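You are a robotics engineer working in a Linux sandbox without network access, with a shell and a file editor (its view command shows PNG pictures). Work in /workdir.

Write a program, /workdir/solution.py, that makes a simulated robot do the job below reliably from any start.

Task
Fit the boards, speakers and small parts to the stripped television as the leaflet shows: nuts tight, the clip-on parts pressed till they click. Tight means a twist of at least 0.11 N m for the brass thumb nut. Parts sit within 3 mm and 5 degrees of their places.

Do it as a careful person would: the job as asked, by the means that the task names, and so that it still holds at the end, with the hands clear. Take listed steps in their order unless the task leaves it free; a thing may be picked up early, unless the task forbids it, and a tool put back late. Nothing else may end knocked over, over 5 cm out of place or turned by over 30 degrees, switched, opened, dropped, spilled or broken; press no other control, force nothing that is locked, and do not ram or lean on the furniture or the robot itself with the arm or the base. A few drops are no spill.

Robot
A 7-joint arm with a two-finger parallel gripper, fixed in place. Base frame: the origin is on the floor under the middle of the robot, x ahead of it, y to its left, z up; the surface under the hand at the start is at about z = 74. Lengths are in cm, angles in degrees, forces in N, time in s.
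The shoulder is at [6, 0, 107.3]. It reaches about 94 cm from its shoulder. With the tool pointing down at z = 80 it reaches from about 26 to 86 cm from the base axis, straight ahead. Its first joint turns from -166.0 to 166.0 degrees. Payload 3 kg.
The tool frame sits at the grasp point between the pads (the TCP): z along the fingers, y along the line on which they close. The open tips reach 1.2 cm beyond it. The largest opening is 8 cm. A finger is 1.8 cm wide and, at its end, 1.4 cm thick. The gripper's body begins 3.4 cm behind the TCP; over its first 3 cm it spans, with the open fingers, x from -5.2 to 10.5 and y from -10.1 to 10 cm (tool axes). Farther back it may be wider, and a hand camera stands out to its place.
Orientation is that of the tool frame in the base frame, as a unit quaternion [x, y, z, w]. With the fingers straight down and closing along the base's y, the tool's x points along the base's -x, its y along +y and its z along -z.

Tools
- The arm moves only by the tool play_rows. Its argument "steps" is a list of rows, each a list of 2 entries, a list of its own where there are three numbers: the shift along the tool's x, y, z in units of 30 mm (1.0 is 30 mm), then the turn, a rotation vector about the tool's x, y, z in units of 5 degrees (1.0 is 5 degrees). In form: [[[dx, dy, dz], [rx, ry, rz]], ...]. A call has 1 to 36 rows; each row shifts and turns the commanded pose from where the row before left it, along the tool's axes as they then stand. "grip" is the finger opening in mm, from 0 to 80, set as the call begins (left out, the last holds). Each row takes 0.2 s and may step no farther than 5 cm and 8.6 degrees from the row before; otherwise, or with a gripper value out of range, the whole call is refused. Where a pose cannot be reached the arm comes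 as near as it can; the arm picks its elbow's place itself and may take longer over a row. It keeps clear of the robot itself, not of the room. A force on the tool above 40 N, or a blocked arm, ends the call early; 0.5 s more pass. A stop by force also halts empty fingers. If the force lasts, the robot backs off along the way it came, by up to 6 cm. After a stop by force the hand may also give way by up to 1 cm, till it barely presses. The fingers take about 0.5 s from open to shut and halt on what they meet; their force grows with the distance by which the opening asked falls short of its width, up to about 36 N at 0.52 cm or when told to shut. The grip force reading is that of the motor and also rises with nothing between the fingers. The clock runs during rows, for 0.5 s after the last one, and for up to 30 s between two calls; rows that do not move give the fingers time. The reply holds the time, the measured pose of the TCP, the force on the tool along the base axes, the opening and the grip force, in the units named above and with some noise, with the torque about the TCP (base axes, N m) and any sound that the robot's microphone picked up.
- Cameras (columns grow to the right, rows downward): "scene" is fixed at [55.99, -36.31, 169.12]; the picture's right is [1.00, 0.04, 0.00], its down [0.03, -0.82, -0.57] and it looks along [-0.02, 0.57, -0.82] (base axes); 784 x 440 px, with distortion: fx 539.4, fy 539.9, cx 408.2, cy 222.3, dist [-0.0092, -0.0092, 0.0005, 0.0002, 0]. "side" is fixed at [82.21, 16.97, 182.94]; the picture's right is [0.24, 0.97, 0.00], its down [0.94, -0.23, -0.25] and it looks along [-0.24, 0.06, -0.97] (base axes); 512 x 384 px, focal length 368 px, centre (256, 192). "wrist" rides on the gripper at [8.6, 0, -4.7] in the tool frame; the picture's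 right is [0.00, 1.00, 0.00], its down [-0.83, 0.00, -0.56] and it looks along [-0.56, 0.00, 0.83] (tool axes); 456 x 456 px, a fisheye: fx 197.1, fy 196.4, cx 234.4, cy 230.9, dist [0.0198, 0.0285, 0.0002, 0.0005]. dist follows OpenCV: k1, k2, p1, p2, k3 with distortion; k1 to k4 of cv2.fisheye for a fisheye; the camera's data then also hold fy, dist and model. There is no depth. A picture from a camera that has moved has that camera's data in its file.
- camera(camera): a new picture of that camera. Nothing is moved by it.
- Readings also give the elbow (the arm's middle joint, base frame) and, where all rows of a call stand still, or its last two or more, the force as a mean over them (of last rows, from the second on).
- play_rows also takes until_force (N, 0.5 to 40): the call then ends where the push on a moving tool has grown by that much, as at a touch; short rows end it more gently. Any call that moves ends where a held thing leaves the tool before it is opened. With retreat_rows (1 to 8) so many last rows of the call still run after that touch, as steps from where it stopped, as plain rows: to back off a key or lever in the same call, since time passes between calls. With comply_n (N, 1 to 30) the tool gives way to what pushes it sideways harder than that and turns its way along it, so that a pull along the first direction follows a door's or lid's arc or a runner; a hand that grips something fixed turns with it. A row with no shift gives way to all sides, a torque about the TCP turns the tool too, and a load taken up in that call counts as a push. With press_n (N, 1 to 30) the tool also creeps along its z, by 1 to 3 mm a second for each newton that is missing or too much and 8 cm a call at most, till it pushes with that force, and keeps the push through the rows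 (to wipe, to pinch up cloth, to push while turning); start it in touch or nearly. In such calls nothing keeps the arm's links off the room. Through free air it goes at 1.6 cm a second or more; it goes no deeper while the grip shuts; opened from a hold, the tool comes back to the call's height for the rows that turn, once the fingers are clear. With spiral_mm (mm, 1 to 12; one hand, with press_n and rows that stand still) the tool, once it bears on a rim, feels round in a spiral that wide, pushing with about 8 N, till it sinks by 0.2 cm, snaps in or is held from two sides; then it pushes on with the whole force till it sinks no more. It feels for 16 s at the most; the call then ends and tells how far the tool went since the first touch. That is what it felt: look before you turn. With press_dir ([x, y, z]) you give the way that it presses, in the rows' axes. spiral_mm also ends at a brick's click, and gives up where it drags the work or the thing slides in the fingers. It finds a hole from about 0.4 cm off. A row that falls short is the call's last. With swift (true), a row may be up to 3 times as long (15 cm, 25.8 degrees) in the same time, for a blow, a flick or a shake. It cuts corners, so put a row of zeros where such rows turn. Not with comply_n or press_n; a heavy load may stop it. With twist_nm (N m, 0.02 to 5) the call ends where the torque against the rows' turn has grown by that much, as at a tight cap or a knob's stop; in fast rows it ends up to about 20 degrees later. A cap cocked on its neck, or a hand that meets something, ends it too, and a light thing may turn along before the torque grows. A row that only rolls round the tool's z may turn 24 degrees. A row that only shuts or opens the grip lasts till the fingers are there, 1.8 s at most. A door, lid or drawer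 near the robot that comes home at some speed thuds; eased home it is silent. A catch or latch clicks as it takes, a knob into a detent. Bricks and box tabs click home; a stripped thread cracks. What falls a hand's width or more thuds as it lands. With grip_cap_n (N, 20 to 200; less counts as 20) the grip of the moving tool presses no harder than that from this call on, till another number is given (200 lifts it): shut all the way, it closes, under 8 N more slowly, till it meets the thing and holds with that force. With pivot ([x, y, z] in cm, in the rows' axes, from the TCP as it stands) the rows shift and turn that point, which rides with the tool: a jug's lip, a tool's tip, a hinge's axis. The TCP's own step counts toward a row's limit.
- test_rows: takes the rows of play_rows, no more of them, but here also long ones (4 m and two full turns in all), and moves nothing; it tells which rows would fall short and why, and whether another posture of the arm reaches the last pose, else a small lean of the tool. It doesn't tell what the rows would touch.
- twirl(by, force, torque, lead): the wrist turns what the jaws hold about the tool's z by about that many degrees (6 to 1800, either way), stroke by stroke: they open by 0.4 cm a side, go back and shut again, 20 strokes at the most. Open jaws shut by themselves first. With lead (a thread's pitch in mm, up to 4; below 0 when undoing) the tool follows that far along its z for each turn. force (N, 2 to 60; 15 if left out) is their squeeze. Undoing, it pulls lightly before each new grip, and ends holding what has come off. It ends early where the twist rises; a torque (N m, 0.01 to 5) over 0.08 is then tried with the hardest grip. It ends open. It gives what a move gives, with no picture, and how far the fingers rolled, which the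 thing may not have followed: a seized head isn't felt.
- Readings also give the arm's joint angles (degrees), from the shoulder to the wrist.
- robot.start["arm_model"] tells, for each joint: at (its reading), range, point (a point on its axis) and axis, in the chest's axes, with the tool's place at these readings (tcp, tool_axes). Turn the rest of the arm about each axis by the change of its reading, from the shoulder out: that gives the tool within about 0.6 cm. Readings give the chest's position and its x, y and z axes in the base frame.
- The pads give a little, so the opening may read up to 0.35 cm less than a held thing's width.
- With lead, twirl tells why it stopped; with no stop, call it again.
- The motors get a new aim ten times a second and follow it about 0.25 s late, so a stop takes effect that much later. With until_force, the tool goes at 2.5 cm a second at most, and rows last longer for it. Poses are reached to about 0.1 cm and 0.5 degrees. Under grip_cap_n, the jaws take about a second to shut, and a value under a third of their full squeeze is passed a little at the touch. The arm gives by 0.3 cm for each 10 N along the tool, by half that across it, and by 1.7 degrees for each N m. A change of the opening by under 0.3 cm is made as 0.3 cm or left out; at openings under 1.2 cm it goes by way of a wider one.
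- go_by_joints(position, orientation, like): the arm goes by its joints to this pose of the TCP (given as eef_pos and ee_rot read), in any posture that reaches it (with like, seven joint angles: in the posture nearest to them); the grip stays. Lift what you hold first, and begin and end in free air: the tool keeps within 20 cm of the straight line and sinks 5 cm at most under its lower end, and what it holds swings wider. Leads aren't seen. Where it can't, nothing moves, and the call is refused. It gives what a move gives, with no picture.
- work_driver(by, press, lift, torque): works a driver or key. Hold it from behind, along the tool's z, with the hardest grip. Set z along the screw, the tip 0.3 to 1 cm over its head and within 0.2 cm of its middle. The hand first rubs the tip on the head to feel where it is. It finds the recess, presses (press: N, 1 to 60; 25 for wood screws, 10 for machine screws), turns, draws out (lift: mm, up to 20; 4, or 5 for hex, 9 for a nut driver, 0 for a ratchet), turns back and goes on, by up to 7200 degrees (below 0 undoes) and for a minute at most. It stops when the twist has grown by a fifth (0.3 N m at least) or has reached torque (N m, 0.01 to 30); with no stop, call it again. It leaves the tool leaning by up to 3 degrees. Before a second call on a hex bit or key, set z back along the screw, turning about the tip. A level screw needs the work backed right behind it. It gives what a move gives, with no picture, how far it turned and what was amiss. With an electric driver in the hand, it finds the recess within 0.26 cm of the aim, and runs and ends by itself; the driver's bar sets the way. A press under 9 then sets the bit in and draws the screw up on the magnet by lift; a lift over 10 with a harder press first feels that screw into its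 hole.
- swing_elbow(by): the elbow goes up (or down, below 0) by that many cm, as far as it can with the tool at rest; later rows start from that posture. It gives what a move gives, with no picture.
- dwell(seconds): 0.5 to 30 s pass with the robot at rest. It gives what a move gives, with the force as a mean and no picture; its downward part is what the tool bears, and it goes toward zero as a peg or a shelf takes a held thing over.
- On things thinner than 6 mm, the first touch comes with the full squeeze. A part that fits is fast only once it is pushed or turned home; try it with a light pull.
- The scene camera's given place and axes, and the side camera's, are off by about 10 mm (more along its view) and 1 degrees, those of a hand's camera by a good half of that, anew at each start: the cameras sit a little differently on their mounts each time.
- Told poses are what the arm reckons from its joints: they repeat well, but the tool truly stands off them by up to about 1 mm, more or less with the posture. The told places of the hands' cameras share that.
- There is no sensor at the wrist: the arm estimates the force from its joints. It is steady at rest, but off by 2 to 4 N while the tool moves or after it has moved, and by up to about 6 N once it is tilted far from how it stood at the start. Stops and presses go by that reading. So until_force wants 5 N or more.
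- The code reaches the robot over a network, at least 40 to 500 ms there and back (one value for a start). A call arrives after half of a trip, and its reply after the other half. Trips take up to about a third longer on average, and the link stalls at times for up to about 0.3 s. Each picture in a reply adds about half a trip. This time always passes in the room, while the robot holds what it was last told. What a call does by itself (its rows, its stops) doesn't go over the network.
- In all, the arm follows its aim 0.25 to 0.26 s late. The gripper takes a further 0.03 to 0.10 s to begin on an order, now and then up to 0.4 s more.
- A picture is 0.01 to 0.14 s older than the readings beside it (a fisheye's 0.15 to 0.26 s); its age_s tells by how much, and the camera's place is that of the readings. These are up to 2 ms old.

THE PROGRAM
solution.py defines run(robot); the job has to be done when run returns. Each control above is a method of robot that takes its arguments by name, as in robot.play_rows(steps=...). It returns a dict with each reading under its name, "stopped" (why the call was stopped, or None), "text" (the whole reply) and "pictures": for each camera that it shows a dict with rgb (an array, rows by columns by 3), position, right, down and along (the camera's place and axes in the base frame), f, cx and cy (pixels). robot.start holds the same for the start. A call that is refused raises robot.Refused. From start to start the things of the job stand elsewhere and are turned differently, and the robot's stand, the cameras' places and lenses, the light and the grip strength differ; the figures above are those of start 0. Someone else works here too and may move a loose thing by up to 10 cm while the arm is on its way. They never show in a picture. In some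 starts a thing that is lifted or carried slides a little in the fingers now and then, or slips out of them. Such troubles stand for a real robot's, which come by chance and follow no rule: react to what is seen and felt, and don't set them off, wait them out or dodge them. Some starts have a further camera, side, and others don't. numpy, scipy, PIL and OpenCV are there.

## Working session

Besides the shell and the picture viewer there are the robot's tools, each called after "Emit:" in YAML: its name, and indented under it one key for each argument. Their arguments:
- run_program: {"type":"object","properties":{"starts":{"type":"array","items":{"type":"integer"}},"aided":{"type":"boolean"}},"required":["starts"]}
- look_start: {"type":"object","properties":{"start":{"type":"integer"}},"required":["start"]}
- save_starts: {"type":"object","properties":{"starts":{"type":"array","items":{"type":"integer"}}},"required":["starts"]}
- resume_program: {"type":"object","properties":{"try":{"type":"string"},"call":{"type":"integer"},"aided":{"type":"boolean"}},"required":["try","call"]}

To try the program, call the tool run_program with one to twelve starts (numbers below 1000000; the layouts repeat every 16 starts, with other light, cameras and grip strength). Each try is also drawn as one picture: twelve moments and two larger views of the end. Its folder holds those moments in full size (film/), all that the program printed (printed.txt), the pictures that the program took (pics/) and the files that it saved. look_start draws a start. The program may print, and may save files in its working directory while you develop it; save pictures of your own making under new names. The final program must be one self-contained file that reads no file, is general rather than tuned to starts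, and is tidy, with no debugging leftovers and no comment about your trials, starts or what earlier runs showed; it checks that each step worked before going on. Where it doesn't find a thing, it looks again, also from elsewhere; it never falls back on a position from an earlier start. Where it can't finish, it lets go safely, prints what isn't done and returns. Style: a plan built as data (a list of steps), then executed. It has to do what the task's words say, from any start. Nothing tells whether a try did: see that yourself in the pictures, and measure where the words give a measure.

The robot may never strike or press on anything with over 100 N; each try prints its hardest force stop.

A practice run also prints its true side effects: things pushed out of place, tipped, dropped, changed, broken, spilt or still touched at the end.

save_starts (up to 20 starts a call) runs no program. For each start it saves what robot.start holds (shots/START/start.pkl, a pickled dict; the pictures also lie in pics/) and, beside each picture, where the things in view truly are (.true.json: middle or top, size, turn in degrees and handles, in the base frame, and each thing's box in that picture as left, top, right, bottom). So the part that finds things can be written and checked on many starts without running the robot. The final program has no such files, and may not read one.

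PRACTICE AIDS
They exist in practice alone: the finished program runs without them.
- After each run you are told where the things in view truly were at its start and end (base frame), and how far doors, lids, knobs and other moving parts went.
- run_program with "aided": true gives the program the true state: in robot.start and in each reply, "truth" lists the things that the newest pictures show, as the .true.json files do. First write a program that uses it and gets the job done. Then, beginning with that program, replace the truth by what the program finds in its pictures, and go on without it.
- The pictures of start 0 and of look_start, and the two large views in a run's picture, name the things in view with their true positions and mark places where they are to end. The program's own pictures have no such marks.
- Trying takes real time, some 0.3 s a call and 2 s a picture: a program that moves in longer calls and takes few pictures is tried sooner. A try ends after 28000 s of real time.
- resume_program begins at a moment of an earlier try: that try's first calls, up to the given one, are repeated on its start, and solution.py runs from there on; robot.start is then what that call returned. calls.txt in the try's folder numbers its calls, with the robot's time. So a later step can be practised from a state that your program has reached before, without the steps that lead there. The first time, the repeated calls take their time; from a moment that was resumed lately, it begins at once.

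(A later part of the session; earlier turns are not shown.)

```bash
cd /workdir/dev; cat m3_find.py m3b_search.py m3c_parts.py
```

```text
def spot_chassis(views):
    """Rough pose of the chassis, as a grey rectangle with green mat on three sides, and a score."""
    step, reach = 1.0, 120
    grid = plane_grid(pose(Z * 76.8), -reach, reach, -reach, reach, step)
    green, grey, seen = np.zeros((3, *grid.shape[:2]), np.float32)
    for view in views:
        pixels = view.project(grid)
        usable = (np.linalg.norm(pixels - view.c, axis=-1) < 215) & (pixels[..., 1] < 295)
        r, g, b = np.moveaxis(np.log(sample(view.rgb, pixels) + 6.0), -1, 0)
        green += usable * (g - np.maximum(r, b) > 0.07)
        grey += usable * (g - np.maximum(r, b) < 0.05) * (abs(b - r) < 0.22)
        seen += usable
    contrast = (green - grey) / np.maximum(seen, 1)
    best = (-1, None)
    for yaw in range(0, 360, 3):
        u, v, _ = np.moveaxis(plane_grid(pose(axes=turn(Z, -yaw)), -32, 33, -32, 33, step), -1, 0)
        inside = (abs(u) < 20.6) & (abs(v) < 12.2) & ~((abs(u) < 14) & (abs(v) < 6))
        around = (abs(u) < 26) & (v > -18) & (v < 11) & ((abs(u) > 21.2) | (v < -12.8))
        kernel = around / around.sum() - inside / inside.sum()
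        score = cv2.filter2D(contrast, -1, kernel.astype(np.float32), borderType=cv2.BORDER_CONSTANT)
        at = np.unravel_index(score.argmax(), score.shape)
        if score[at] > best[0]:
            best = (float(score[at]), pose(grid[at], turn(Z, yaw)))
    return best


def calibrate(views, frame):
    """The camera's true mount and the chassis's pose, from views of the bare chassis; its height is known."""
    spread = np.array([0.6] * 3 + [0.012] * 3 + [0.004, 1.5, 1.5] + [2, 2, 1e-3, 1e-5, 1e-5, 0.05])
    x = np.zeros(len(spread))

    def errors(x):
        for view in views:
            view.correct(x[:9])
        return np.concatenate([m.errors(frame @ twist(x[9:])) for m in marks])

    for reach in (20, 12, 8, 4, 2, 2):
        marks = [Marks(view, CHASSIS, frame @ twist(x[9:]), [], reach, spacing=3) for view in views]
        weights = np.concatenate([m.weight for m in marks])
        x = adjust(errors, weights, x, spread, reach / 3.3)[0]
        misfit = np.median(abs(errors(x))[weights > 0.5])
    return x[:9], frame @ twist(x[9:]), misfit
# ---------------------------------------------------------------- finding parts by their colours

def sphere_points(count):
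    z = 1 - (2 * np.arange(count) + 1) / count
    around = np.arange(count) * math.pi * (3 - math.sqrt(5))
    return np.stack([np.sqrt(1 - z * z) * np.cos(around), np.sqrt(1 - z * z) * np.sin(around), z], 1)


SIDES = sphere_points(260).astype(np.float32)
RIM = len(STUFFS)   # marks a point just outside a part's outline


class Aspects:
    """A solid as it shows from every side: sample points within its outline and, each fourth, just outside."""

    def __init__(self, solid, count=600, size=64):
        chance = np.random.default_rng(0)
        rim = min(0.2 + 0.04 * solid.radius, 0.4)
        steps = np.linspace(-1, 1, size) * (solid.radius + rim)
        cell, tables = steps[1] - steps[0], []
        for side in SIDES:
            right = unit(np.cross(side, (0.3, 0.5, 0.8)))
            grid = steps[:, None, None] * right + steps[None, :, None] * np.cross(side, right)
            grid = grid.reshape(-1, 3) + chance.uniform(-cell / 2, cell / 2, (size * size, 3))
            eye = side * (14 + solid.radius)
            rays = unit(grid - eye)
            depth, stuff, normal = solid.cast(eye + solid.centre, rays)
            away, nearest = distance_transform_edt((stuff < 0).reshape(size, size), return_indices=True)
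            depth, away = depth.reshape(size, size)[tuple(nearest)].ravel(), away.ravel() * cell
            inside, outside = np.flatnonzero(stuff >= 0), np.flatnonzero((stuff < 0) & (away < rim + cell / 2))
            picks = np.resize(chance.permutation(inside), count)
            picks[3::4] = np.resize(chance.permutation(outside), count // 4)
            areas = np.where(stuff[picks] < 0, 4 * 0.6, 4 / 3) * len(inside) * cell * cell
            tables.append((eye + rays[picks] * depth[picks, None], normal[picks], areas, stuff[picks]))
        self.points, self.normals, self.areas, stuff = (np.array(column, np.float32) for column in zip(*tables))
        self.stuff = np.where(stuff < 0, RIM, stuff).astype(int)
        self.main = np.bincount(self.stuff[self.stuff < RIM]).argmax()


def draw(view, scene):
    """Depth, stuff and whether the surface faces aside, for each pixel of a view of the hand and a scene."""
    pixels = np.stack(np.meshgrid(*[np.arange(0.5, len(view.rgb), 2)] * 2), -1)
    view.bundle = view.bundle or Bundle(view.eye, view.rays(pixels))
    depth, stuff, flank = view.bundle.cast([(hand_in_view(view.opening), view.tool)] + scene)
    depth = np.where(in_picture(view, pixels), depth, 0).astype(np.float32)
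    return [a.repeat(2, 0).repeat(2, 1) for a in (depth, stuff, flank)]


class Evidence:
    """How much better each stuff of a kind explains each pixel of a view than the known scene does."""

    def __init__(self, view, scene, kind):
        self.view, self.aspects = view, kind.aspects
        self.depth, stuff, flank = depth, _, _ = draw(view, scene)
        colours = log_colour(cv2.GaussianBlur(view.rgb, (0, 0), 0.6))
        plain = (stuff <= STUFFS.index("table")) & ~flank & (self.depth > 0)
        cast = np.median(colours[plain] - log_colour(COLOURS)[stuff[plain]], axis=0) if plain.sum() > 500 else 0
        shade = shades(colours - cast)
        known = np.maximum(looks_like(shade, stuff, flank), np.where(stuff >= STUFFS.index("paper"), 4.5, 1))
        window = 4.2 * kind.solid.radius * view.f[0] / np.quantile(depth[np.isfinite(depth) & (depth > 8)], 0.15)
        if window < 200:
            around = shades(log_colour(cv2.medianBlur(view.rgb, int(window) | 1)) - cast)
            known = np.maximum(known, likeness(shade, around, 0.2, 0.05))
        self.gain = np.zeros((RIM + 1, 2, *stuff.shape), np.float32)
        for own, aside in itertools.product(set(kind.solid.stuff) - {UNKNOWN}, (0, 1)):
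            self.gain[own, aside] = np.clip((looks_like(shade, own, aside) - known) / 5, -0.7, 1)
        self.gain[RIM] = -np.maximum(self.gain[self.aspects.main].max(0), 0)

    def weigh(self, axes, centres, count):
        """For each pose: the pixels that it explains, and the pixels that it covers."""
        view, aspects = self.view, self.aspects
        axes, towards, camera = (a.astype(np.float32) for a in (axes, view.eye - centres, view.T[:3, :3]))
        side = ((towards[:, None] @ axes)[:, 0] @ SIDES.T).argmax(1)
        q = aspects.points[side, :count] @ (axes.transpose(0, 2, 1) @ camera) - (towards @ camera)[:, None]
        x, y = (np.clip(a + 0.5, 0, len(self.depth) - 1).astype(int) for a in view.pixel(q))
        stuff, flank = aspects.stuff[side, :count], (aspects.normals[side, :count] @ axes[:, 2, :, None])[..., 0] < 0.5
        weight = aspects.areas[side, :count] * (np.sqrt((q * q).sum(-1)) < self.depth[y, x] + 0.8)
        weight = weight * np.where(np.append(MIRRORS, False)[stuff] & flank, 0.2, 1)
        scale = view.f[0] ** 2 / (towards * towards).sum(1) / count
        return (weight * self.gain[stuff, flank * 1, y, x]).sum(1) * scale, (weight * (stuff < RIM)).sum(1) * scale


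def climb(evidence, axes, centres, radius, play, keep, rounds=7):
    """Improve a crowd of poses by trial and error; gives the best, with what each explains and covers."""
    chance = np.random.default_rng(1)
    first_axes, first_centres = axes, centres

    def weigh(axes, centres, origin, count):
        explained, covered = np.sum([e.weigh(axes, centres, count) for e in evidence], 0)
        tilt = 1 - (axes[:, 2] * first_axes[origin, 2]).sum(1)
        lift = (centres[:, 2] - first_centres[origin, 2]) ** 2
        return explained - covered * (0.6 * tilt + 0.04 * lift), covered

    origin = np.arange(len(axes))
    for stage in range(rounds):
        count, share = min(60 + 80 * stage, 600), 0.62 ** stage
        merit, covered = weigh(axes, centres, origin, count)
        best = np.argsort(-merit)[:max(keep, int(len(merit) * 0.55))] if stage else np.arange(len(merit))
        axes, centres, origin, merit, covered = (a[best] for a in (axes, centres, origin, merit, covered))
        for _ in range(8 + stage):
            free = chance.random((len(axes), 6)) < 0.5
            move = chance.normal(size=free.shape) * free * share
            shift = move[:, :3] * (play, play, min(play, 0.35))
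            spin = Rotation.from_rotvec(move[:, 3:] * (0.2, 0.2, 0.22) * min(1, 4 / radius) ** 0.5).as_matrix()
            tried, covers = weigh(spin @ axes, centres + shift, origin, count)
            better = tried > merit
            axes = np.where(better[:, None, None], spin @ axes, axes)
            centres = centres + shift * better[:, None]
            merit, covered = np.where(better, tried, merit), np.where(better, covers, covered)
    best = np.argsort(-merit)
    return axes[best], centres[best], merit[best], covered[best]
# ---------------------------------------------------------------- the parts

UPRIGHT, FLIPPED, ON_END = np.eye(3), turn(X, 180), turn(Y, 90)
ON_FRONT, ON_BACK = turn(X, 90), turn(X, -90)


class Pinch:
    """A box within a part whose two faces across one axis the pads can take; a higher cost makes it a later choice."""

    def __init__(self, axis, xs, ys, zs, cost=0):
        ends = np.array([xs, ys, zs], float)
        self.axis, self.mid, self.cost = np.array(axis), ends.mean(1), cost
        size = ends[:, 1] - ends[:, 0]
        self.width = size @ self.axis
        first, second = np.diag(size)[self.axis == 0]
        ticks = np.linspace(-0.47, 0.47, 16)
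        self.face = (ticks[:, None, None] * first + ticks[None, :, None] * second).reshape(-1, 3)
        self.area = size.prod() / self.width


def pinches(axes, xs, ys, zs, cost=0):
    return [Pinch(axis, xs, ys, zs, cost + 0.1 * k) for k, axis in enumerate(axes)]


class Kind:
    """A sort of part, in a frame under its middle that stands as the chassis's does once it is fitted.

    `rests` are the ways it can lie; it looks the same after each 1/`folds` of a turn (0: any turn).
    """

    def __init__(self, name, pieces, rests, folds, pinches=()):
        self.name, self.solid, self.rests, self.folds, self.pinches = name, Solid(pieces), rests, folds, pinches

    def aspects(self):
        return Aspects(self.solid)

    def skin(self):
        """Points all over its surface."""
        inner = self.aspects.stuff[:, :3] < RIM
        return self.aspects.points[:, :3][inner] + self.solid.centre

    def twins(self, T):
        """The poses in which it looks the same as in T."""
        if not self.folds:
            level = np.cross(T[:3, 2], Z) if abs(T[2, 2]) < 0.9 else np.cross(T[:3, 2], X)
            T = pose(T[:3, 3], np.array([np.cross(unit(level), T[:3, 2]), unit(level), T[:3, 2]]).T)
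        count = self.folds or (24 if abs(T[2, 2]) > 0.9 else 1)
        poses = [T @ pose(axes=turn(Z, 360 * k / count)) for k in range(count)]
        if FLIPPED is not self.rests[-1] and not self.folds:
            poses += [P @ pose(2 * self.solid.centre, FLIPPED) for P in poses]
            poses = [P for P in poses if P[2, 2] > -0.5]
        return poses

    def apart(self, A, B):
        """Distance between the middles and angle (degrees) of two poses, as far as they differ for this kind."""
        distance = np.linalg.norm(apply(A, self.solid.centre) - apply(B, self.solid.centre))
        return distance, min(gap(T, B)[1] if self.folds else angle(T[:3, 2], B[:3, 2]) for T in self.twins(A))


def dot(stuff, x, y, diameter, z):
    return post(stuff, x, y, diameter, (z - 0.02, z + 0.004))


def holes(places, z, diameter=0.37):
    return [dot("hole", x, y, diameter, z) for x, y in places]


SPACER = Kind(
    "nylon spacer", [post("white", 0, 0, 1.2, (0, 1.2)), post("hole", 0, 0, 0.42, (-0.004, 1.204))],
    [UPRIGHT, ON_END], 0,
    pinches([Y], (-0.2, 0.2), (-0.6, 0.6), (0, 1.2)) + pinches([Z], (-0.45, 0.45), (-0.45, 0.45), (0, 1.2)))
NUT = Kind(
    "thumb nut",
    [post("brass", 0, 0, 1.62, (0.4, 1.4)), post("brass", 0, 0, 1.1, (0, 0.4)), post("hole", 0, 0, 0.42, (-0.004, 1.404))],
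    [UPRIGHT, ON_END, FLIPPED], 0,
    pinches([Y], (-0.2, 0.2), (-0.81, 0.81), (0.75, 1.4)) + pinches([Y], (-0.2, 0.2), (-0.81, 0.81), (0.4, 1.4), 0.3)
    + pinches([Z], (-0.45, 0.45), (-0.45, 0.45), (0, 1.4)))
MAIN_BOARD = Kind(
    "main board",
    [block("green", 0, 0, 14, 10, (0, 0.16)), block("charcoal", -0.8, 0.8, 1.9, 1.9, (0.16, 0.27)),
     block("metal", 3.8, 0, 2.2, 2.6, (0.16, 1.1)), post("unknown", 3.8, 0, 0.88, (1.1, 1.86)),
     block("charcoal", 0, -3, 4.56, 1.26, (0.16, 1.1))]
    + [post("unknown", x, -3, 0.8, (1.1, 1.86)) for x in (-1.5, 0, 1.5)]
    + [block("metal", 6.4, 2 * s, 1.2, 1.5, (0.16, 0.68)) for s in BOTH]
    + [post("unknown", x, y, 0.65, (0.16, 0.71)) for x, y in ((-3.65, 2.8), (1.7, 3), (-5, 0.4), (-5, -0.8))]
    + [post("white", -0.8 + 1.7 * s, 0.8, 0.26, (0.16, 0.87)) for s in BOTH] + holes(corners(0, 0, 6, 4), 0.16),
    [UPRIGHT], 1,
    pinches([Y], (-2.28, 2.28), (-3.63, -2.37), (0.16, 1.1)) + pinches([X], (2.7, 4.9), (-1.3, 1.3), (0.16, 1.1), 0.2)
    + pinches([Y], (2.7, 4.9), (-1.3, 1.3), (0.16, 1.1), 0.7) + pinches([X], (-2.28, 2.28), (-3.63, -2.37), (0.16, 1.1), 1))
SUPPLY_BOARD = Kind(
    "supply board",
    [block("tan", 0, 0, 11.2, 8.8, (0, 0.16)), block("charcoal", 0, 0, 3.16, 1.38, (0.16, 2.5)),
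     block("yellow", 0, 0, 2.04, 2.66, (0.63, 2.35)), post("charcoal", -3.3, 0.8, 1.7, (0.16, 2.38)),
     dot("metal", -3.3, 0.8, 1.35, 2.38), block("yellow", -2.8, -2.2, 1.74, 0.76, (0.16, 1.4)),
     block("unknown", 0, 3.4, 4.2, 0.7, (0.16, 1.5))]
    + [post("unknown", x, y, 0.72, (0.16, 1.36)) for x, y in ((3.4, 1.4), (3.4, -0.2), (2.2, -2.8))]
    + holes(corners(0, 0, 4.8, 3.6), 0.16),
    [UPRIGHT], 1,
    pinches([Y], (-1.02, 1.02), (-1.33, 1.33), (0.63, 2.35)) + pinches([Y], (-3.5, -3.1), (-0.05, 1.65), (0.3, 2.38), 1.5))
TIMING_BOARD = Kind(
    "timing board",
    [block("blue", 0, 0, 5.6, 3.4, (0, 0.16)), block("white", 0, 0.6, 3, 0.9, (0.16, 1.06)),
     block("grey", 0, 0.6, 2.58, 0.24, (1.04, 1.064)), block("charcoal", 0, -0.8, 1, 0.8, (0.16, 0.23))]
    + holes([(-2.2, 0), (2.2, 0)], 0.16, 0.32),
    [UPRIGHT], 1, pinches([Y, X], (-1.5, 1.5), (0.15, 1.05), (0.16, 1.06)))
SHIELD = Kind(
    "tin shield",
    [block("metal", 0, 0, 7, 4.8, (0, 1.98))]
    + holes(itertools.product(np.linspace(-2.4, 2.4, 7), np.linspace(-1.2, 1.2, 4)), 1.98, 0.25),
    [UPRIGHT], 2, pinches([Y, X], (-3.5, 3.5), (-2.4, 2.4), (0, 1.98)))
HEAT_SINK = Kind(
    "heat sink", [block("black", 0, 0, 4.2, 2.6, (0, 0.2)), block("black", 0, 0, 2.4, 2.6, (0.2, 1.6))],
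    [UPRIGHT, ON_FRONT, FLIPPED], 2,
    pinches([Y, X], (-1.2, 1.2), (-1.3, 1.3), (0.2, 1.6)) + pinches([X], (-2.1, 2.1), (-1.3, 1.3), (0, 0.2), 0.5))
SPEAKER = Kind(
    "speaker",
    [box("charcoal", (-4.68, 4.68), (-1.2, -1), (0, 2.38)), box("charcoal", (-2.98, 2.98), (-1, 0.98), (0, 2.38)),
     boss("metal", 0, 1.2, 2, (0.98, 1.38))]
    + [piece for x in (-3.85, 3.85) for piece in (post("charcoal", x, 0, 1.68, (0, 1.5)), post("grey", x, 0, 1.1, (1.5, 1.59)))]
    + holes([(-3.85, 0), (3.85, 0)], 1.59, 0.4),
    [UPRIGHT, ON_FRONT, ON_BACK, FLIPPED], 1,
    pinches([Y], (-0.8, 0.8), (-1.2, 1.38), (0.4, 2)) + pinches([Z, X], (-2.98, 2.98), (-1, 0.98), (0, 2.38), 0.2))
INLET = Kind(
    "mains inlet", [block("white", 0, 0, 2.76, 1.74, (0.02, 2.18))] + holes([(-0.43, 0), (0.43, 0)], 2.18, 0.95),
    [UPRIGHT, ON_FRONT, ON_END, FLIPPED], 2, pinches([Y, X, Z], (-1.38, 1.38), (-0.87, 0.87), (0, 2.18)))
SADDLE = Kind(
    "cable saddle",
    [block("yellow", 0, 0, 2.18, 1.16, (0, 0.7)), block("yellow", 0, 0, 2.18, 0.8, (1.7, 1.9))]
    + [block("yellow", 0.99 * s, 0, 0.2, 0.8, (0.7, 1.7)) for s in BOTH],
    [UPRIGHT, ON_FRONT, ON_END, FLIPPED], 2,
    pinches([X, Z], (-1.09, 1.09), (-0.4, 0.4), (0, 1.9)) + pinches([Y], (-1.09, 1.09), (-0.58, 0.58), (0, 0.7), 0.5))
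KEY_BLOCK = Kind(
    "key block",
    [block("red", 0, 0, 4.14, 1.52, (0, 1.8))] + [post("white", 0.7 * k, 0, 0.45, (1.8, 1.93)) for k in range(-2, 3)],
    [UPRIGHT, ON_FRONT, ON_END, FLIPPED], 2, pinches([Y, X], (-2.07, 2.07), (-0.76, 0.76), (0, 1.8)))
SOCKET_PLATE = Kind(
    "socket plate", [block("charcoal", 0, 0, 0.4, 11, (0, 3.4))],
    [UPRIGHT], 2, pinches([X], (-0.2, 0.2), (-5.5, 5.5), (0, 3.4)))
LEAFLET = Kind("leaflet", [block("paper", 0, 0, 41.8, 30.6, (-0.2, 0))], [turn(X, 60.3)], 1)
```

```bash
cd /workdir/dev; cat m4_world.py m5_hand.py
```

```text
# ---------------------------------------------------------------- what is where

class Part:
    """One part: its kind, its pose as last seen, and whether it has been fitted."""

    def __init__(self, kind, T=None):
        self.kind, self.T, self.fitted = kind, T, False

    @property
    def centre(self):
        return apply(self.T, self.kind.solid.centre)


class Sighting:
    """A pose that would explain some pictures: how many pixels it explains, and what share of its own."""

    def __init__(self, kind, axes, centre, merit, covered):
        self.T = pose(centre - axes @ kind.solid.centre, axes)
        self.centre, self.merit, self.share = centre, merit, merit / max(covered, 30)


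class Relief:
    """The heights of a scene, as seen from above."""

    STEP, CORNER = 0.25, np.array([-72, -32])

    def __init__(self, frame):
        self.local = inverse(frame)
        self.grid = plane_grid(frame, self.CORNER[0], 72, self.CORNER[1], 42, self.STEP)
        eye = frame[:3, 3] + 1e4 * Z
        self.bundle = Bundle(eye, unit(self.grid - eye))
        self.heights = self.padded = None

    def show(self, scene):
        depth = self.bundle.cast(scene)[0]
        heights = self.bundle.eye[2] + depth * self.bundle.rays[:, 2].reshape(depth.shape)
        self.heights = np.maximum(heights, 0).astype(np.float32)
        self.padded = cv2.dilate(self.heights, disc(0.75 / self.STEP))
        return self

    def clearance(self, points, at_least=0):
        """How far the lowest of some points is over what lies under or close beside it, or over a given height."""
        cells = np.rint((apply(self.local, points)[..., :2] - self.CORNER) / self.STEP).astype(int)
        cells = np.clip(cells, 0, np.array(self.padded.shape[::-1]) - 1)
        return (points[..., 2] - np.maximum(self.padded[cells[..., 1], cells[..., 0]], at_least)).min(-1)


def disc(radius):
    return cv2.getStructuringElement(cv2.MORPH_ELLIPSE, (2 * round(radius) + 1,) * 2)


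class World:
    """The bench as far as it is known. `frame` is the pose in which the chassis was first found."""

    def __init__(self, frame):
        self.frame = frame
        self.fixed = [(BENCH, frame), (CHASSIS, frame)]
        self.parts = []
        self.map = Relief(frame)

    @property
    def chassis(self):
        return self.fixed[1][1]

    def follow_chassis(self, views, guess=None):
        """The chassis lies loose: fit it to some views, and take the fitted parts along. Whether it was found."""
        guess = self.chassis if guess is None else guess
        others = [thing for thing in self.scene() if thing[0] is not CHASSIS]
        about = pose(views[0].tool[:3, 3] * (1, 1, 0) + self.frame[2, 3] * Z)
        seen = fit(views, CHASSIS, guess, others, np.array([0.1, 0.1, 0.03, 0.01, 0.01, 0.2]), about=about)
        if seen.share < 0.4:
            wide = fit(views, CHASSIS, guess, others, np.array([1, 1, 0.03, 0.01, 0.01, 3]), (20, 12, 6, 3, 2), about)
            seen = max(seen, wide, key=lambda f: f.share)
        log("tv", f"{seen.share:.2f}", (apply(seen.T @ inverse(self.chassis), about[:3, 3]) - about[:3, 3]).round(2), six(inverse(self.frame) @ seen.T)[[0, 1, 5]])  #dev
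        if seen.share > 0.2:
            level = pose(seen.T[:3, 3] * (1, 1, 0) + self.frame[2, 3] * Z, turn(Z, heading(seen.T[:3, 0])))
            for part in self.parts:
                if part.fitted:
                    part.T = level @ inverse(self.chassis) @ part.T
            self.fixed[1] = CHASSIS, level
        return seen.share > 0.2

    def relief(self, *without):
        return self.map.show(self.scene(*without))

    def find_leaflet(self, views):
        """Add the leaflet, which leans somewhere behind the chassis, to the fixed things."""
        evidence = [Evidence(view, self.fixed, LEAFLET) for view in views]
        trials = np.array(list(itertools.product(np.arange(-12, 12.1, 1.5), np.arange(21, 32.0), range(-18, 19, 3))))
        axes = np.array([self.frame[:3, :3] @ turn(Z, yaw) @ LEAFLET.rests[0] for yaw in trials[:, 2]])
        centres = apply(self.frame, trials * (1, 1, 0) + 11.4 * Z)
        best = sum(e.weigh(axes, centres, 300)[0] for e in evidence).argmax()
        self.fixed.append((LEAFLET.solid, pose(centres[best], axes[best])))

    def scene(self, *without):
        return self.fixed + [(p.kind.solid, p.T) for p in self.parts if p.T is not None and p not in without]

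    def floor(self, points):
        """Height of whatever would bear a part at each point."""
        bearers = self.fixed[:2] + [(p.kind.solid, p.T) for p in self.parts if p.fitted and p.kind.solid.radius > 4]
        heights = [solid.top(apply(inverse(T), points)) + T[2, 3] for solid, T in bearers]
        return np.maximum(np.max(heights, 0), self.frame[2, 3] + TABLE_TOP)

    def lay(self, kind, spot, rests):
        """Every way in which a kind could lie at a spot, as axes and centres."""
        yaws = np.arange(0, 360, 20)
        axes = np.array([self.frame[:3, :3] @ turn(Z, yaw) @ rest for rest in rests
                         for yaw in (yaws if kind.folds or abs(rest[2, 2]) < 0.5 else [0] * 4)])
        points = spot + (kind.skin[::3] - kind.solid.centre) @ axes.transpose(0, 2, 1)
        rise = np.quantile(self.floor(points) - points[..., 2], 0.98, axis=1)
        return axes, spot + rise[:, None] * Z

    def likely_spots(self, kind, evidence, count, near=None, reach=0):
        """Places on the bench where the views show a patch of the kind's main colour and about its size."""
        step, solid = 0.4, kind.solid
        grid = plane_grid(self.frame, -55, 60, -25, 22, step)
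        grid[..., 2] = self.floor(grid) + min(solid.high[2] * 0.8, 1.5)
        total, weight = np.zeros((2, *grid.shape[:2]), np.float32)
        for e in evidence:
            pixels, away = e.view.project(grid), np.linalg.norm(grid - e.view.eye, axis=-1)
            seen = (away < sample(e.depth, pixels) + 0.8) * (25 / away) ** 5
            total += seen * sample(np.maximum(e.gain[kind.aspects.main].max(0), 0), pixels)
            weight += seen
        colour = total / (weight + 0.02)
        inner, outer = (cv2.GaussianBlur(colour, (0, 0), size * solid.radius / step) for size in (0.35, 1.0))
        score, spots = inner - outer, []
        for leaflet, T in self.fixed[2:]:
            local = apply(inverse(T), grid)
            score[(abs(local[..., 0]) < leaflet.high[0] + 1.5) & (local[..., 2] < 1)] = 0
        if near is not None:
            score[np.linalg.norm((grid - near)[..., :2], axis=-1) > reach] = 0
        while len(spots) < count and score.max() > 0.02:
            spots.append(grid[np.unravel_index(score.argmax(), score.shape)])
            score[np.linalg.norm((grid - spots[-1])[..., :2], axis=-1) < 0.5 + 0.7 * solid.radius] = 0
        return spots

    def sighting(self, kind, evidence, spot, rests):
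        """The pose near a spot that best explains the colours of the views."""
        solid = kind.solid
        useful = [e for e in evidence if np.linalg.norm(e.view.project(spot) - e.view.c) < 226]
        useful = sorted(useful, key=lambda e: np.linalg.norm(e.view.eye - spot))[:4] or evidence
        found = climb(useful, *self.lay(kind, spot, rests), solid.radius, 0.3 * solid.radius, 10)
        return Sighting(kind, *(column[0] for column in found))

    def search(self, kind, views, count, without=(), near=None, reach=0):
        """The best sightings of a kind, at different places."""
        scene = self.scene(*without)
        evidence = [Evidence(view, scene, kind) for view in views]
        spots = self.likely_spots(kind, evidence, count, near, reach)
        found = []
        for seen in sorted((self.sighting(kind, evidence, spot, kind.rests) for spot in spots), key=lambda s: -s.share):
            if all(np.linalg.norm(seen.centre - other.centre) > 0.8 * kind.solid.radius for other in found):
                found.append(seen)
        return found

    def identify(self, part, views):
        """The pose that best fits some views of a part, its score, and by how much that beats any other pose."""
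        kind, solid, scene = part.kind, part.kind.solid, self.scene(part)
        evidence = [Evidence(view, scene, kind) for view in views]
        spread = np.array([0.15 + 0.06 * solid.radius] * 3 + [8] * 3)
        fits = []
        for rest in kind.rests:
            T = fit(views, solid, self.sighting(kind, evidence, part.centre, [rest]).T, scene, spread, (8, 4)).T
            middle, up = pose(apply(T, solid.centre)), T[:3, np.argmax(abs(T[2, :3]))]
            for yaw in (0, 180, 90, 270) if abs(T[2, 2]) < 0.7 else (0, 180)[:1 + (kind.folds == 1)]:
                fits.append(fit(views, solid, middle @ pose(axes=turn(up, yaw)) @ inverse(middle) @ T, scene, spread))
        poses = np.array([f.T for f in fits])
        centres = poses[:, :3, :3] @ solid.centre + poses[:, :3, 3]
        explained, covered = np.sum([e.weigh(poses[:, :3, :3], centres, 600) for e in evidence], 0)
        found, sought = np.array([(f.found, f.sought) for f in fits]).T
        lead = explained.argmax()
        scores = explained / max(covered[lead], 30) + (found - 0.15 * sought) / sought[lead] + 0.15
        best = scores.argmax()
        rivals = [score for score, T in zip(scores, poses) if kind.apart(T, poses[best])[1] > 25]
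        return fits[best], scores[best], scores[best] - max(rivals, default=0)
# ---------------------------------------------------------------- the hand's bulk

TIP, FINGER_WIDTH, PAD_WIDTH = 1.2, 1.8, 1.3
FINGER_STEPS = ((1.4, TIP), (1.75, 0.6), (2.2, -0.4), (2.7, -1.3))   # thickness, and how far ahead it reaches


def crust(xs, ys, zs, step=0.9):
    """Points over the faces of a box."""
    ticks = [np.linspace(a, b, math.ceil((b - a) / step) + 1) for a, b in (xs, ys, zs)]
    points = np.stack(np.meshgrid(*ticks), -1).reshape(-1, 3)
    return points[((points == points.min(0)) | (points == points.max(0))).any(1)]


BODY = np.vstack([crust((-2.2, 2.2), (-10.2, 10.2), (-4.5, -3.4)), crust((-5.2, 3.3), (-10.2, 10.2), (-10, -4.5), 1.2),
                  crust((3.3, 9.9), (-1.8, 1.8), (-9, -5.1)), crust((-6, 6), (-8, 8), (-28, -10), 3)])


def finger_points(opening):
    return np.array([(x, side * (opening / 2 + y), z) for side in BOTH for x in (-0.9, 0, 0.9)
                     for y, z in ((0, TIP),) + FINGER_STEPS])


def bulk(opening):
    return np.vstack([BODY, finger_points(opening)])


# ---------------------------------------------------------------- choosing a grip

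LEANS = (0, 12, -12, 22, -22, -28, 33, -33, -38, 41, -43, 46, 50)   # degrees about the closing line; above 0 the camera is up
ROOMS = ((0.6, 0.3, 0), (0.4, 0.2, 0.15), (0.25, 0.1, 0.5))   # gap beside each pad, clearance, and the cost of so little
TOPPLING = ((-0.6, -1.1), (0, -1.1), (1.2, -0.4), (3.2, -0.1))   # the fingertips' way past a top edge: ahead and up

Grip = collections.namedtuple("Grip", "pinch G opening cost")   # G: the tool's pose in the part's frame
Way = collections.namedtuple("Way", "start grip goal cost")     # the part's pose before and after


def settle_fingers(pinch, axes, scene):
    """The best grip with given axes of the tool that keeps the fingers off a scene, all in the part's frame."""
    T = pose(pinch.mid, axes)
    xs, ys = np.arange(-3, 3.01, 0.1), np.arange(0.06, 3.7, 0.1)
    grid = np.stack(np.meshgrid(xs, np.concatenate([ys, -ys]), [0]), -1)[:, :, 0]
    grid[..., 1] += np.sign(grid[..., 1]) * pinch.width / 2
    eye = apply(T, -1e4 * Z)
    depth = cast_scene(scene, eye, unit(apply(T, grid) - eye).reshape(-1, 3))[0]
    depth = depth.reshape(2, len(ys), len(xs)).min(0) - 1e4
    across, _, ahead = (pinch.face @ axes).T
    best = None
    for spare, clear, price in ROOMS:
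        spare = min(spare, (8 - pinch.width) / 2)
        fronts = np.max([np.where(ys < thick + spare + clear, reach, -9) for thick, reach in FINGER_STEPS], 0)
        free = np.minimum(depth - fronts[:, None], 9).min(0)
        half = round((FINGER_WIDTH / 2 + clear) / 0.1)
        deepest = np.lib.stride_tricks.sliding_window_view(free, 2 * half + 1).min(1) - clear / 2 - 0.07
        x = xs[half:-half, None] + np.zeros(8)
        z = np.minimum(deepest[:, None], ahead.min() + 0.9) - np.arange(8) * 0.15
        abreast = abs(across - x[..., None]) < PAD_WIDTH / 2
        on_pad = abreast & (abs(ahead - z[..., None] - 0.3) < 0.9)
        share = on_pad.mean(-1) * pinch.area / min(pinch.area, 1.2) * (abreast.mean(-1) * np.ptp(across) > 0.35)
        cost = 2 * (1 - np.minimum(share, 0.8)) ** 2 - 0.1 * share + 0.15 * abs(x) + 0.03 * z + price + pinch.cost
        at = np.unravel_index(cost.argmin(), cost.shape)
        if share[at] > 0.2 and (best is None or cost[at] < best.cost):
            best = Grip(pinch, T @ pose((x[at], 0, z[at])), pinch.width + 2 * spare, cost[at])
    return best


def approaches(part):
    """Each way to come at a part from above: its pose, the pinch, the tool's axes in its frame, and the lean."""
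    for T in part.kind.twins(part.T):
        for pinch, side in itertools.product(part.kind.pinches, BOTH):
            closing = side * pinch.axis
            if abs(T[2, :3] @ closing) < 0.6 and (side > 0 or part.kind.folds or abs(T[2, 2]) < 0.9):
                down = -T[2, :3] * (pinch.axis == 0)
                down = np.sign(down) * (abs(down) == abs(down).max())
                for lean in LEANS:
                    yield T, pinch, np.array([np.cross(closing, down), closing, down]).T @ turn(Y, lean), lean


FLOOR = Solid([block("mat", 0, 0, 40, 40, (-1, 0))])


def turns_left(axes):
    """About how many quarter turns it takes to stand a part with these axes upright."""
    up = axes[2]
    return 2.5 * max(-up[2], 0) + 1.3 * abs(up[0]) + abs(up[1])


def on_floor(kind, axes):
    return pose(-Z * (kind.skin @ axes[2]).min(), axes)


def tippings(part):
    """Each way to take a part and put it on a floor, with or without a quarter turn that the hand's lean all but makes."""
    kind, options = part.kind, []
    for (T, pinch, axes, lean), quarter in itertools.product(approaches(part), (0, 90, -90)):
        rest = downward(0) @ turn(Y, lean + quarter) @ axes.T
        if any(np.allclose(abs(rest[2]), abs(r[2]), atol=0.1) for r in kind.rests):
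            for reached in LEANS if quarter or lean < -35 else [lean]:
                short = abs(lean + quarter - reached)
                goal = on_floor(kind, downward(0) @ turn(Y, reached) @ axes.T)
                cost = 3 * turns_left(rest) + short / 25 + (abs(lean) + abs(reached)) / 200
                drops = () if short > 25 else (0, 0.5) if quarter else (0,)
                options += [(cost + drop, T, pinch, axes, raised(goal, drop)) for drop in drops]
    return options


def next_picks(part):
    """Rough poses of the tool for tipping on a part that has been let go over a floor; none if it will stand upright."""
    up = part.T[:3, abs(part.T[2, :3]).argmax()]
    rest = on_floor(part.kind, Rotation.from_rotvec(swing(up * np.sign(up[2]), Z)).as_matrix() @ part.T[:3, :3])
    rest = shifted(rest, -apply(rest, part.kind.solid.centre) * (1, 1, 0))
    options = tippings(Part(part.kind, rest)) if rest[2, 2] < 0.9 else []
    lowest = min((cost + pinch.cost for cost, _, pinch, _, _ in options), default=0)
    tools = [T @ pose(pinch.mid, axes) for cost, T, pinch, axes, _ in options if cost + pinch.cost < lowest + 0.05]
    return [raised(T, max(1.5 - T[2, 3], 0)) for T in tools[::len(tools) // 6 + 1]]


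class Planner:
    """Chooses how to take a part and where it goes, within the arm's reach and clear of everything."""

    def __init__(self, world, linkage, part):
        self.world, self.linkage, self.part = world, linkage, part
        self.scene, self.relief = world.scene(part), world.relief(part)
        self.known = {}

    def strain(self, T):
        """The cost of bringing the tool to a pose along its z, and of lifting it from there."""
        if self.relief.clearance(apply(T, BODY)) < 0.3:
            return math.inf
        return max(self.linkage.strain(P) for P in (T, T @ pose(-3 * Z), raised(T, 3)))

    def rough_strain(self, T):
        key = T.round(2).tobytes()
            self.known[key] = self.linkage.strain(T @ pose(-1.6 * Z))

    def best(self, options, round_goal, strain_at_goal):
        """The cheapest of some (cost, pose of the part, pinch, axes of the tool, goal) whose fingers have room."""
        found, lowest = None, math.inf
        bounds = [cost + pinch.cost + self.rough_strain(T @ pose(pinch.mid, axes))
                  + (self.rough_strain(goal @ pose(pinch.mid, axes)) if round_goal is self.scene else 0)
                  for cost, T, pinch, axes, goal in options]
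        for tried, k in enumerate(np.argsort(bounds)):
            if bounds[k] + 0.15 >= lowest or (found and tried > 300):
                break
            cost, T, pinch, axes, goal = options[k]
            scene = [(solid, inverse(T) @ P) for solid, P in self.scene + [(self.part.kind.solid, T)]]
            grip = settle_fingers(pinch, axes, scene + [(solid, inverse(goal) @ P) for solid, P in round_goal])
            if grip and cost + grip.cost < lowest:
                cost += grip.cost + self.strain(T @ grip.G) + strain_at_goal(goal @ grip.G)
                if cost < lowest:
                    found, lowest = Way(T, grip, goal, cost), cost
        return found

    def to_seat(self, seat, steepest):
        """The way that takes the part to its seat in one go, with the tool no more aslant there than `steepest`."""
        kind, options = self.part.kind, []
        goals = kind.twins(seat)[::1 if kind.folds else 3]
        for T, pinch, axes, _ in approaches(self.part):
            slant = angle(axes[:, 2], -Z)
            if slant <= steepest:
                options += [(slant / 12 + gap(T, goal)[1] / 600, T, pinch, axes, goal) for goal in goals]
        return self.best(options, self.scene, self.strain)

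    def to_bench(self, near):
        """The way that sets the part down on an open piece of the mat, as much more upright as one go can make it."""
        options = tippings(self.part)
        for _ in range(3):
            way = self.best(options, [(FLOOR, pose())], lambda T: 0 if apply(T, BODY)[:, 2].min() > 0.5 else math.inf)
            if not way:
                break
            goal = self.free_place(way.goal, way.grip.G, near)
            if goal is not None:
                return way._replace(goal=goal)
            options = [option for option in options if not np.allclose(option[-1][2], way.goal[2], atol=0.01)]
        return None

    def to_topple(self):
        """The tool's poses for pushing a lying part over onto its foot with the fingers' sides, and their opening."""
        part = self.part
        skin, way = apply(part.T, part.kind.skin), unit(-part.T[:3, 2] * (1, 1, 0))
        edge = part.centre * (1, 1, 0) + way * ((skin - part.centre) @ way).min() + Z * skin[:, 2].max()
        opening = max(np.ptp(skin @ np.cross(way, Z)) - 5, 0)
        arc = [edge + way * (ahead - FINGER_WIDTH / 2) + Z * (TIP + up) for ahead, up in TOPPLING]
        swept = np.vstack([skin + way * ahead + 0.2 * Z for ahead in (0, 2, 4)])
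        paths = [[pose(place, downward(heading(way) + yaw)) for place in arc] for yaw in (0, 180)]
        path = min(paths, key=lambda path: sum(map(self.strain, path)))
        fingers = np.vstack([apply(T, finger_points(opening)) for T in path])
        if abs(part.T[2, 2]) < 0.2 and self.relief.clearance(np.vstack([swept, fingers])) > 0 and max(map(self.strain, path)) < 1:
            return path, opening
        return None

    def free_place(self, lying, G, near):
        """A pose like `lying` on the open mat or on rails, where the tool can leave the part and take it again."""
        relief, kind, mat = self.relief, self.part.kind, self.world.frame[2, 3] + MAT_TOP
        lying = shifted(lying, -apply(lying, kind.solid.centre) * (1, 1, 0))
        room = distance_transform_edt(abs(relief.heights - mat) < 0.1)[::6, ::6] * relief.STEP
        spots = relief.grid[::6, ::6] * (1, 1, 0) + mat * Z
        open_enough = room > min(kind.solid.radius + 1, 6)
        spots, room = spots[open_enough], room[open_enough]
        if kind.solid.radius > 6:
            spots, room = np.vstack([spots, apply(self.world.frame, ON_RAILS)]), np.append(room, [9] * len(ON_RAILS))
        out = np.linalg.norm((spots - self.linkage.shoulder)[:, :2], axis=-1)
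        costs = (np.linalg.norm(spots - near, axis=-1) / 25 + abs(out - 52) / 12
                 + np.maximum(kind.solid.radius + 3 - room, 0))
        next_tools = next_picks(Part(kind, lying))
        found, lowest = None, math.inf
        for cost, spot in sorted(zip(costs, spots), key=lambda pair: pair[0]):
            for yaw in range(0, 360, 20) if cost + 0.1 < lowest else ():
                there = pose(spot, turn(Z, yaw))
                T = there @ lying
                if relief.clearance(np.vstack([apply(T @ G, finger_points(4)), apply(T, kind.skin) + 0.2 * Z])) > 0.05:
                    total = cost + self.strain(T @ G)
                    if total < lowest:
                        total += min((self.strain(there @ tool) for tool in next_tools), default=0)
                    if total < lowest:
                        found, lowest = T, total
        return found
```

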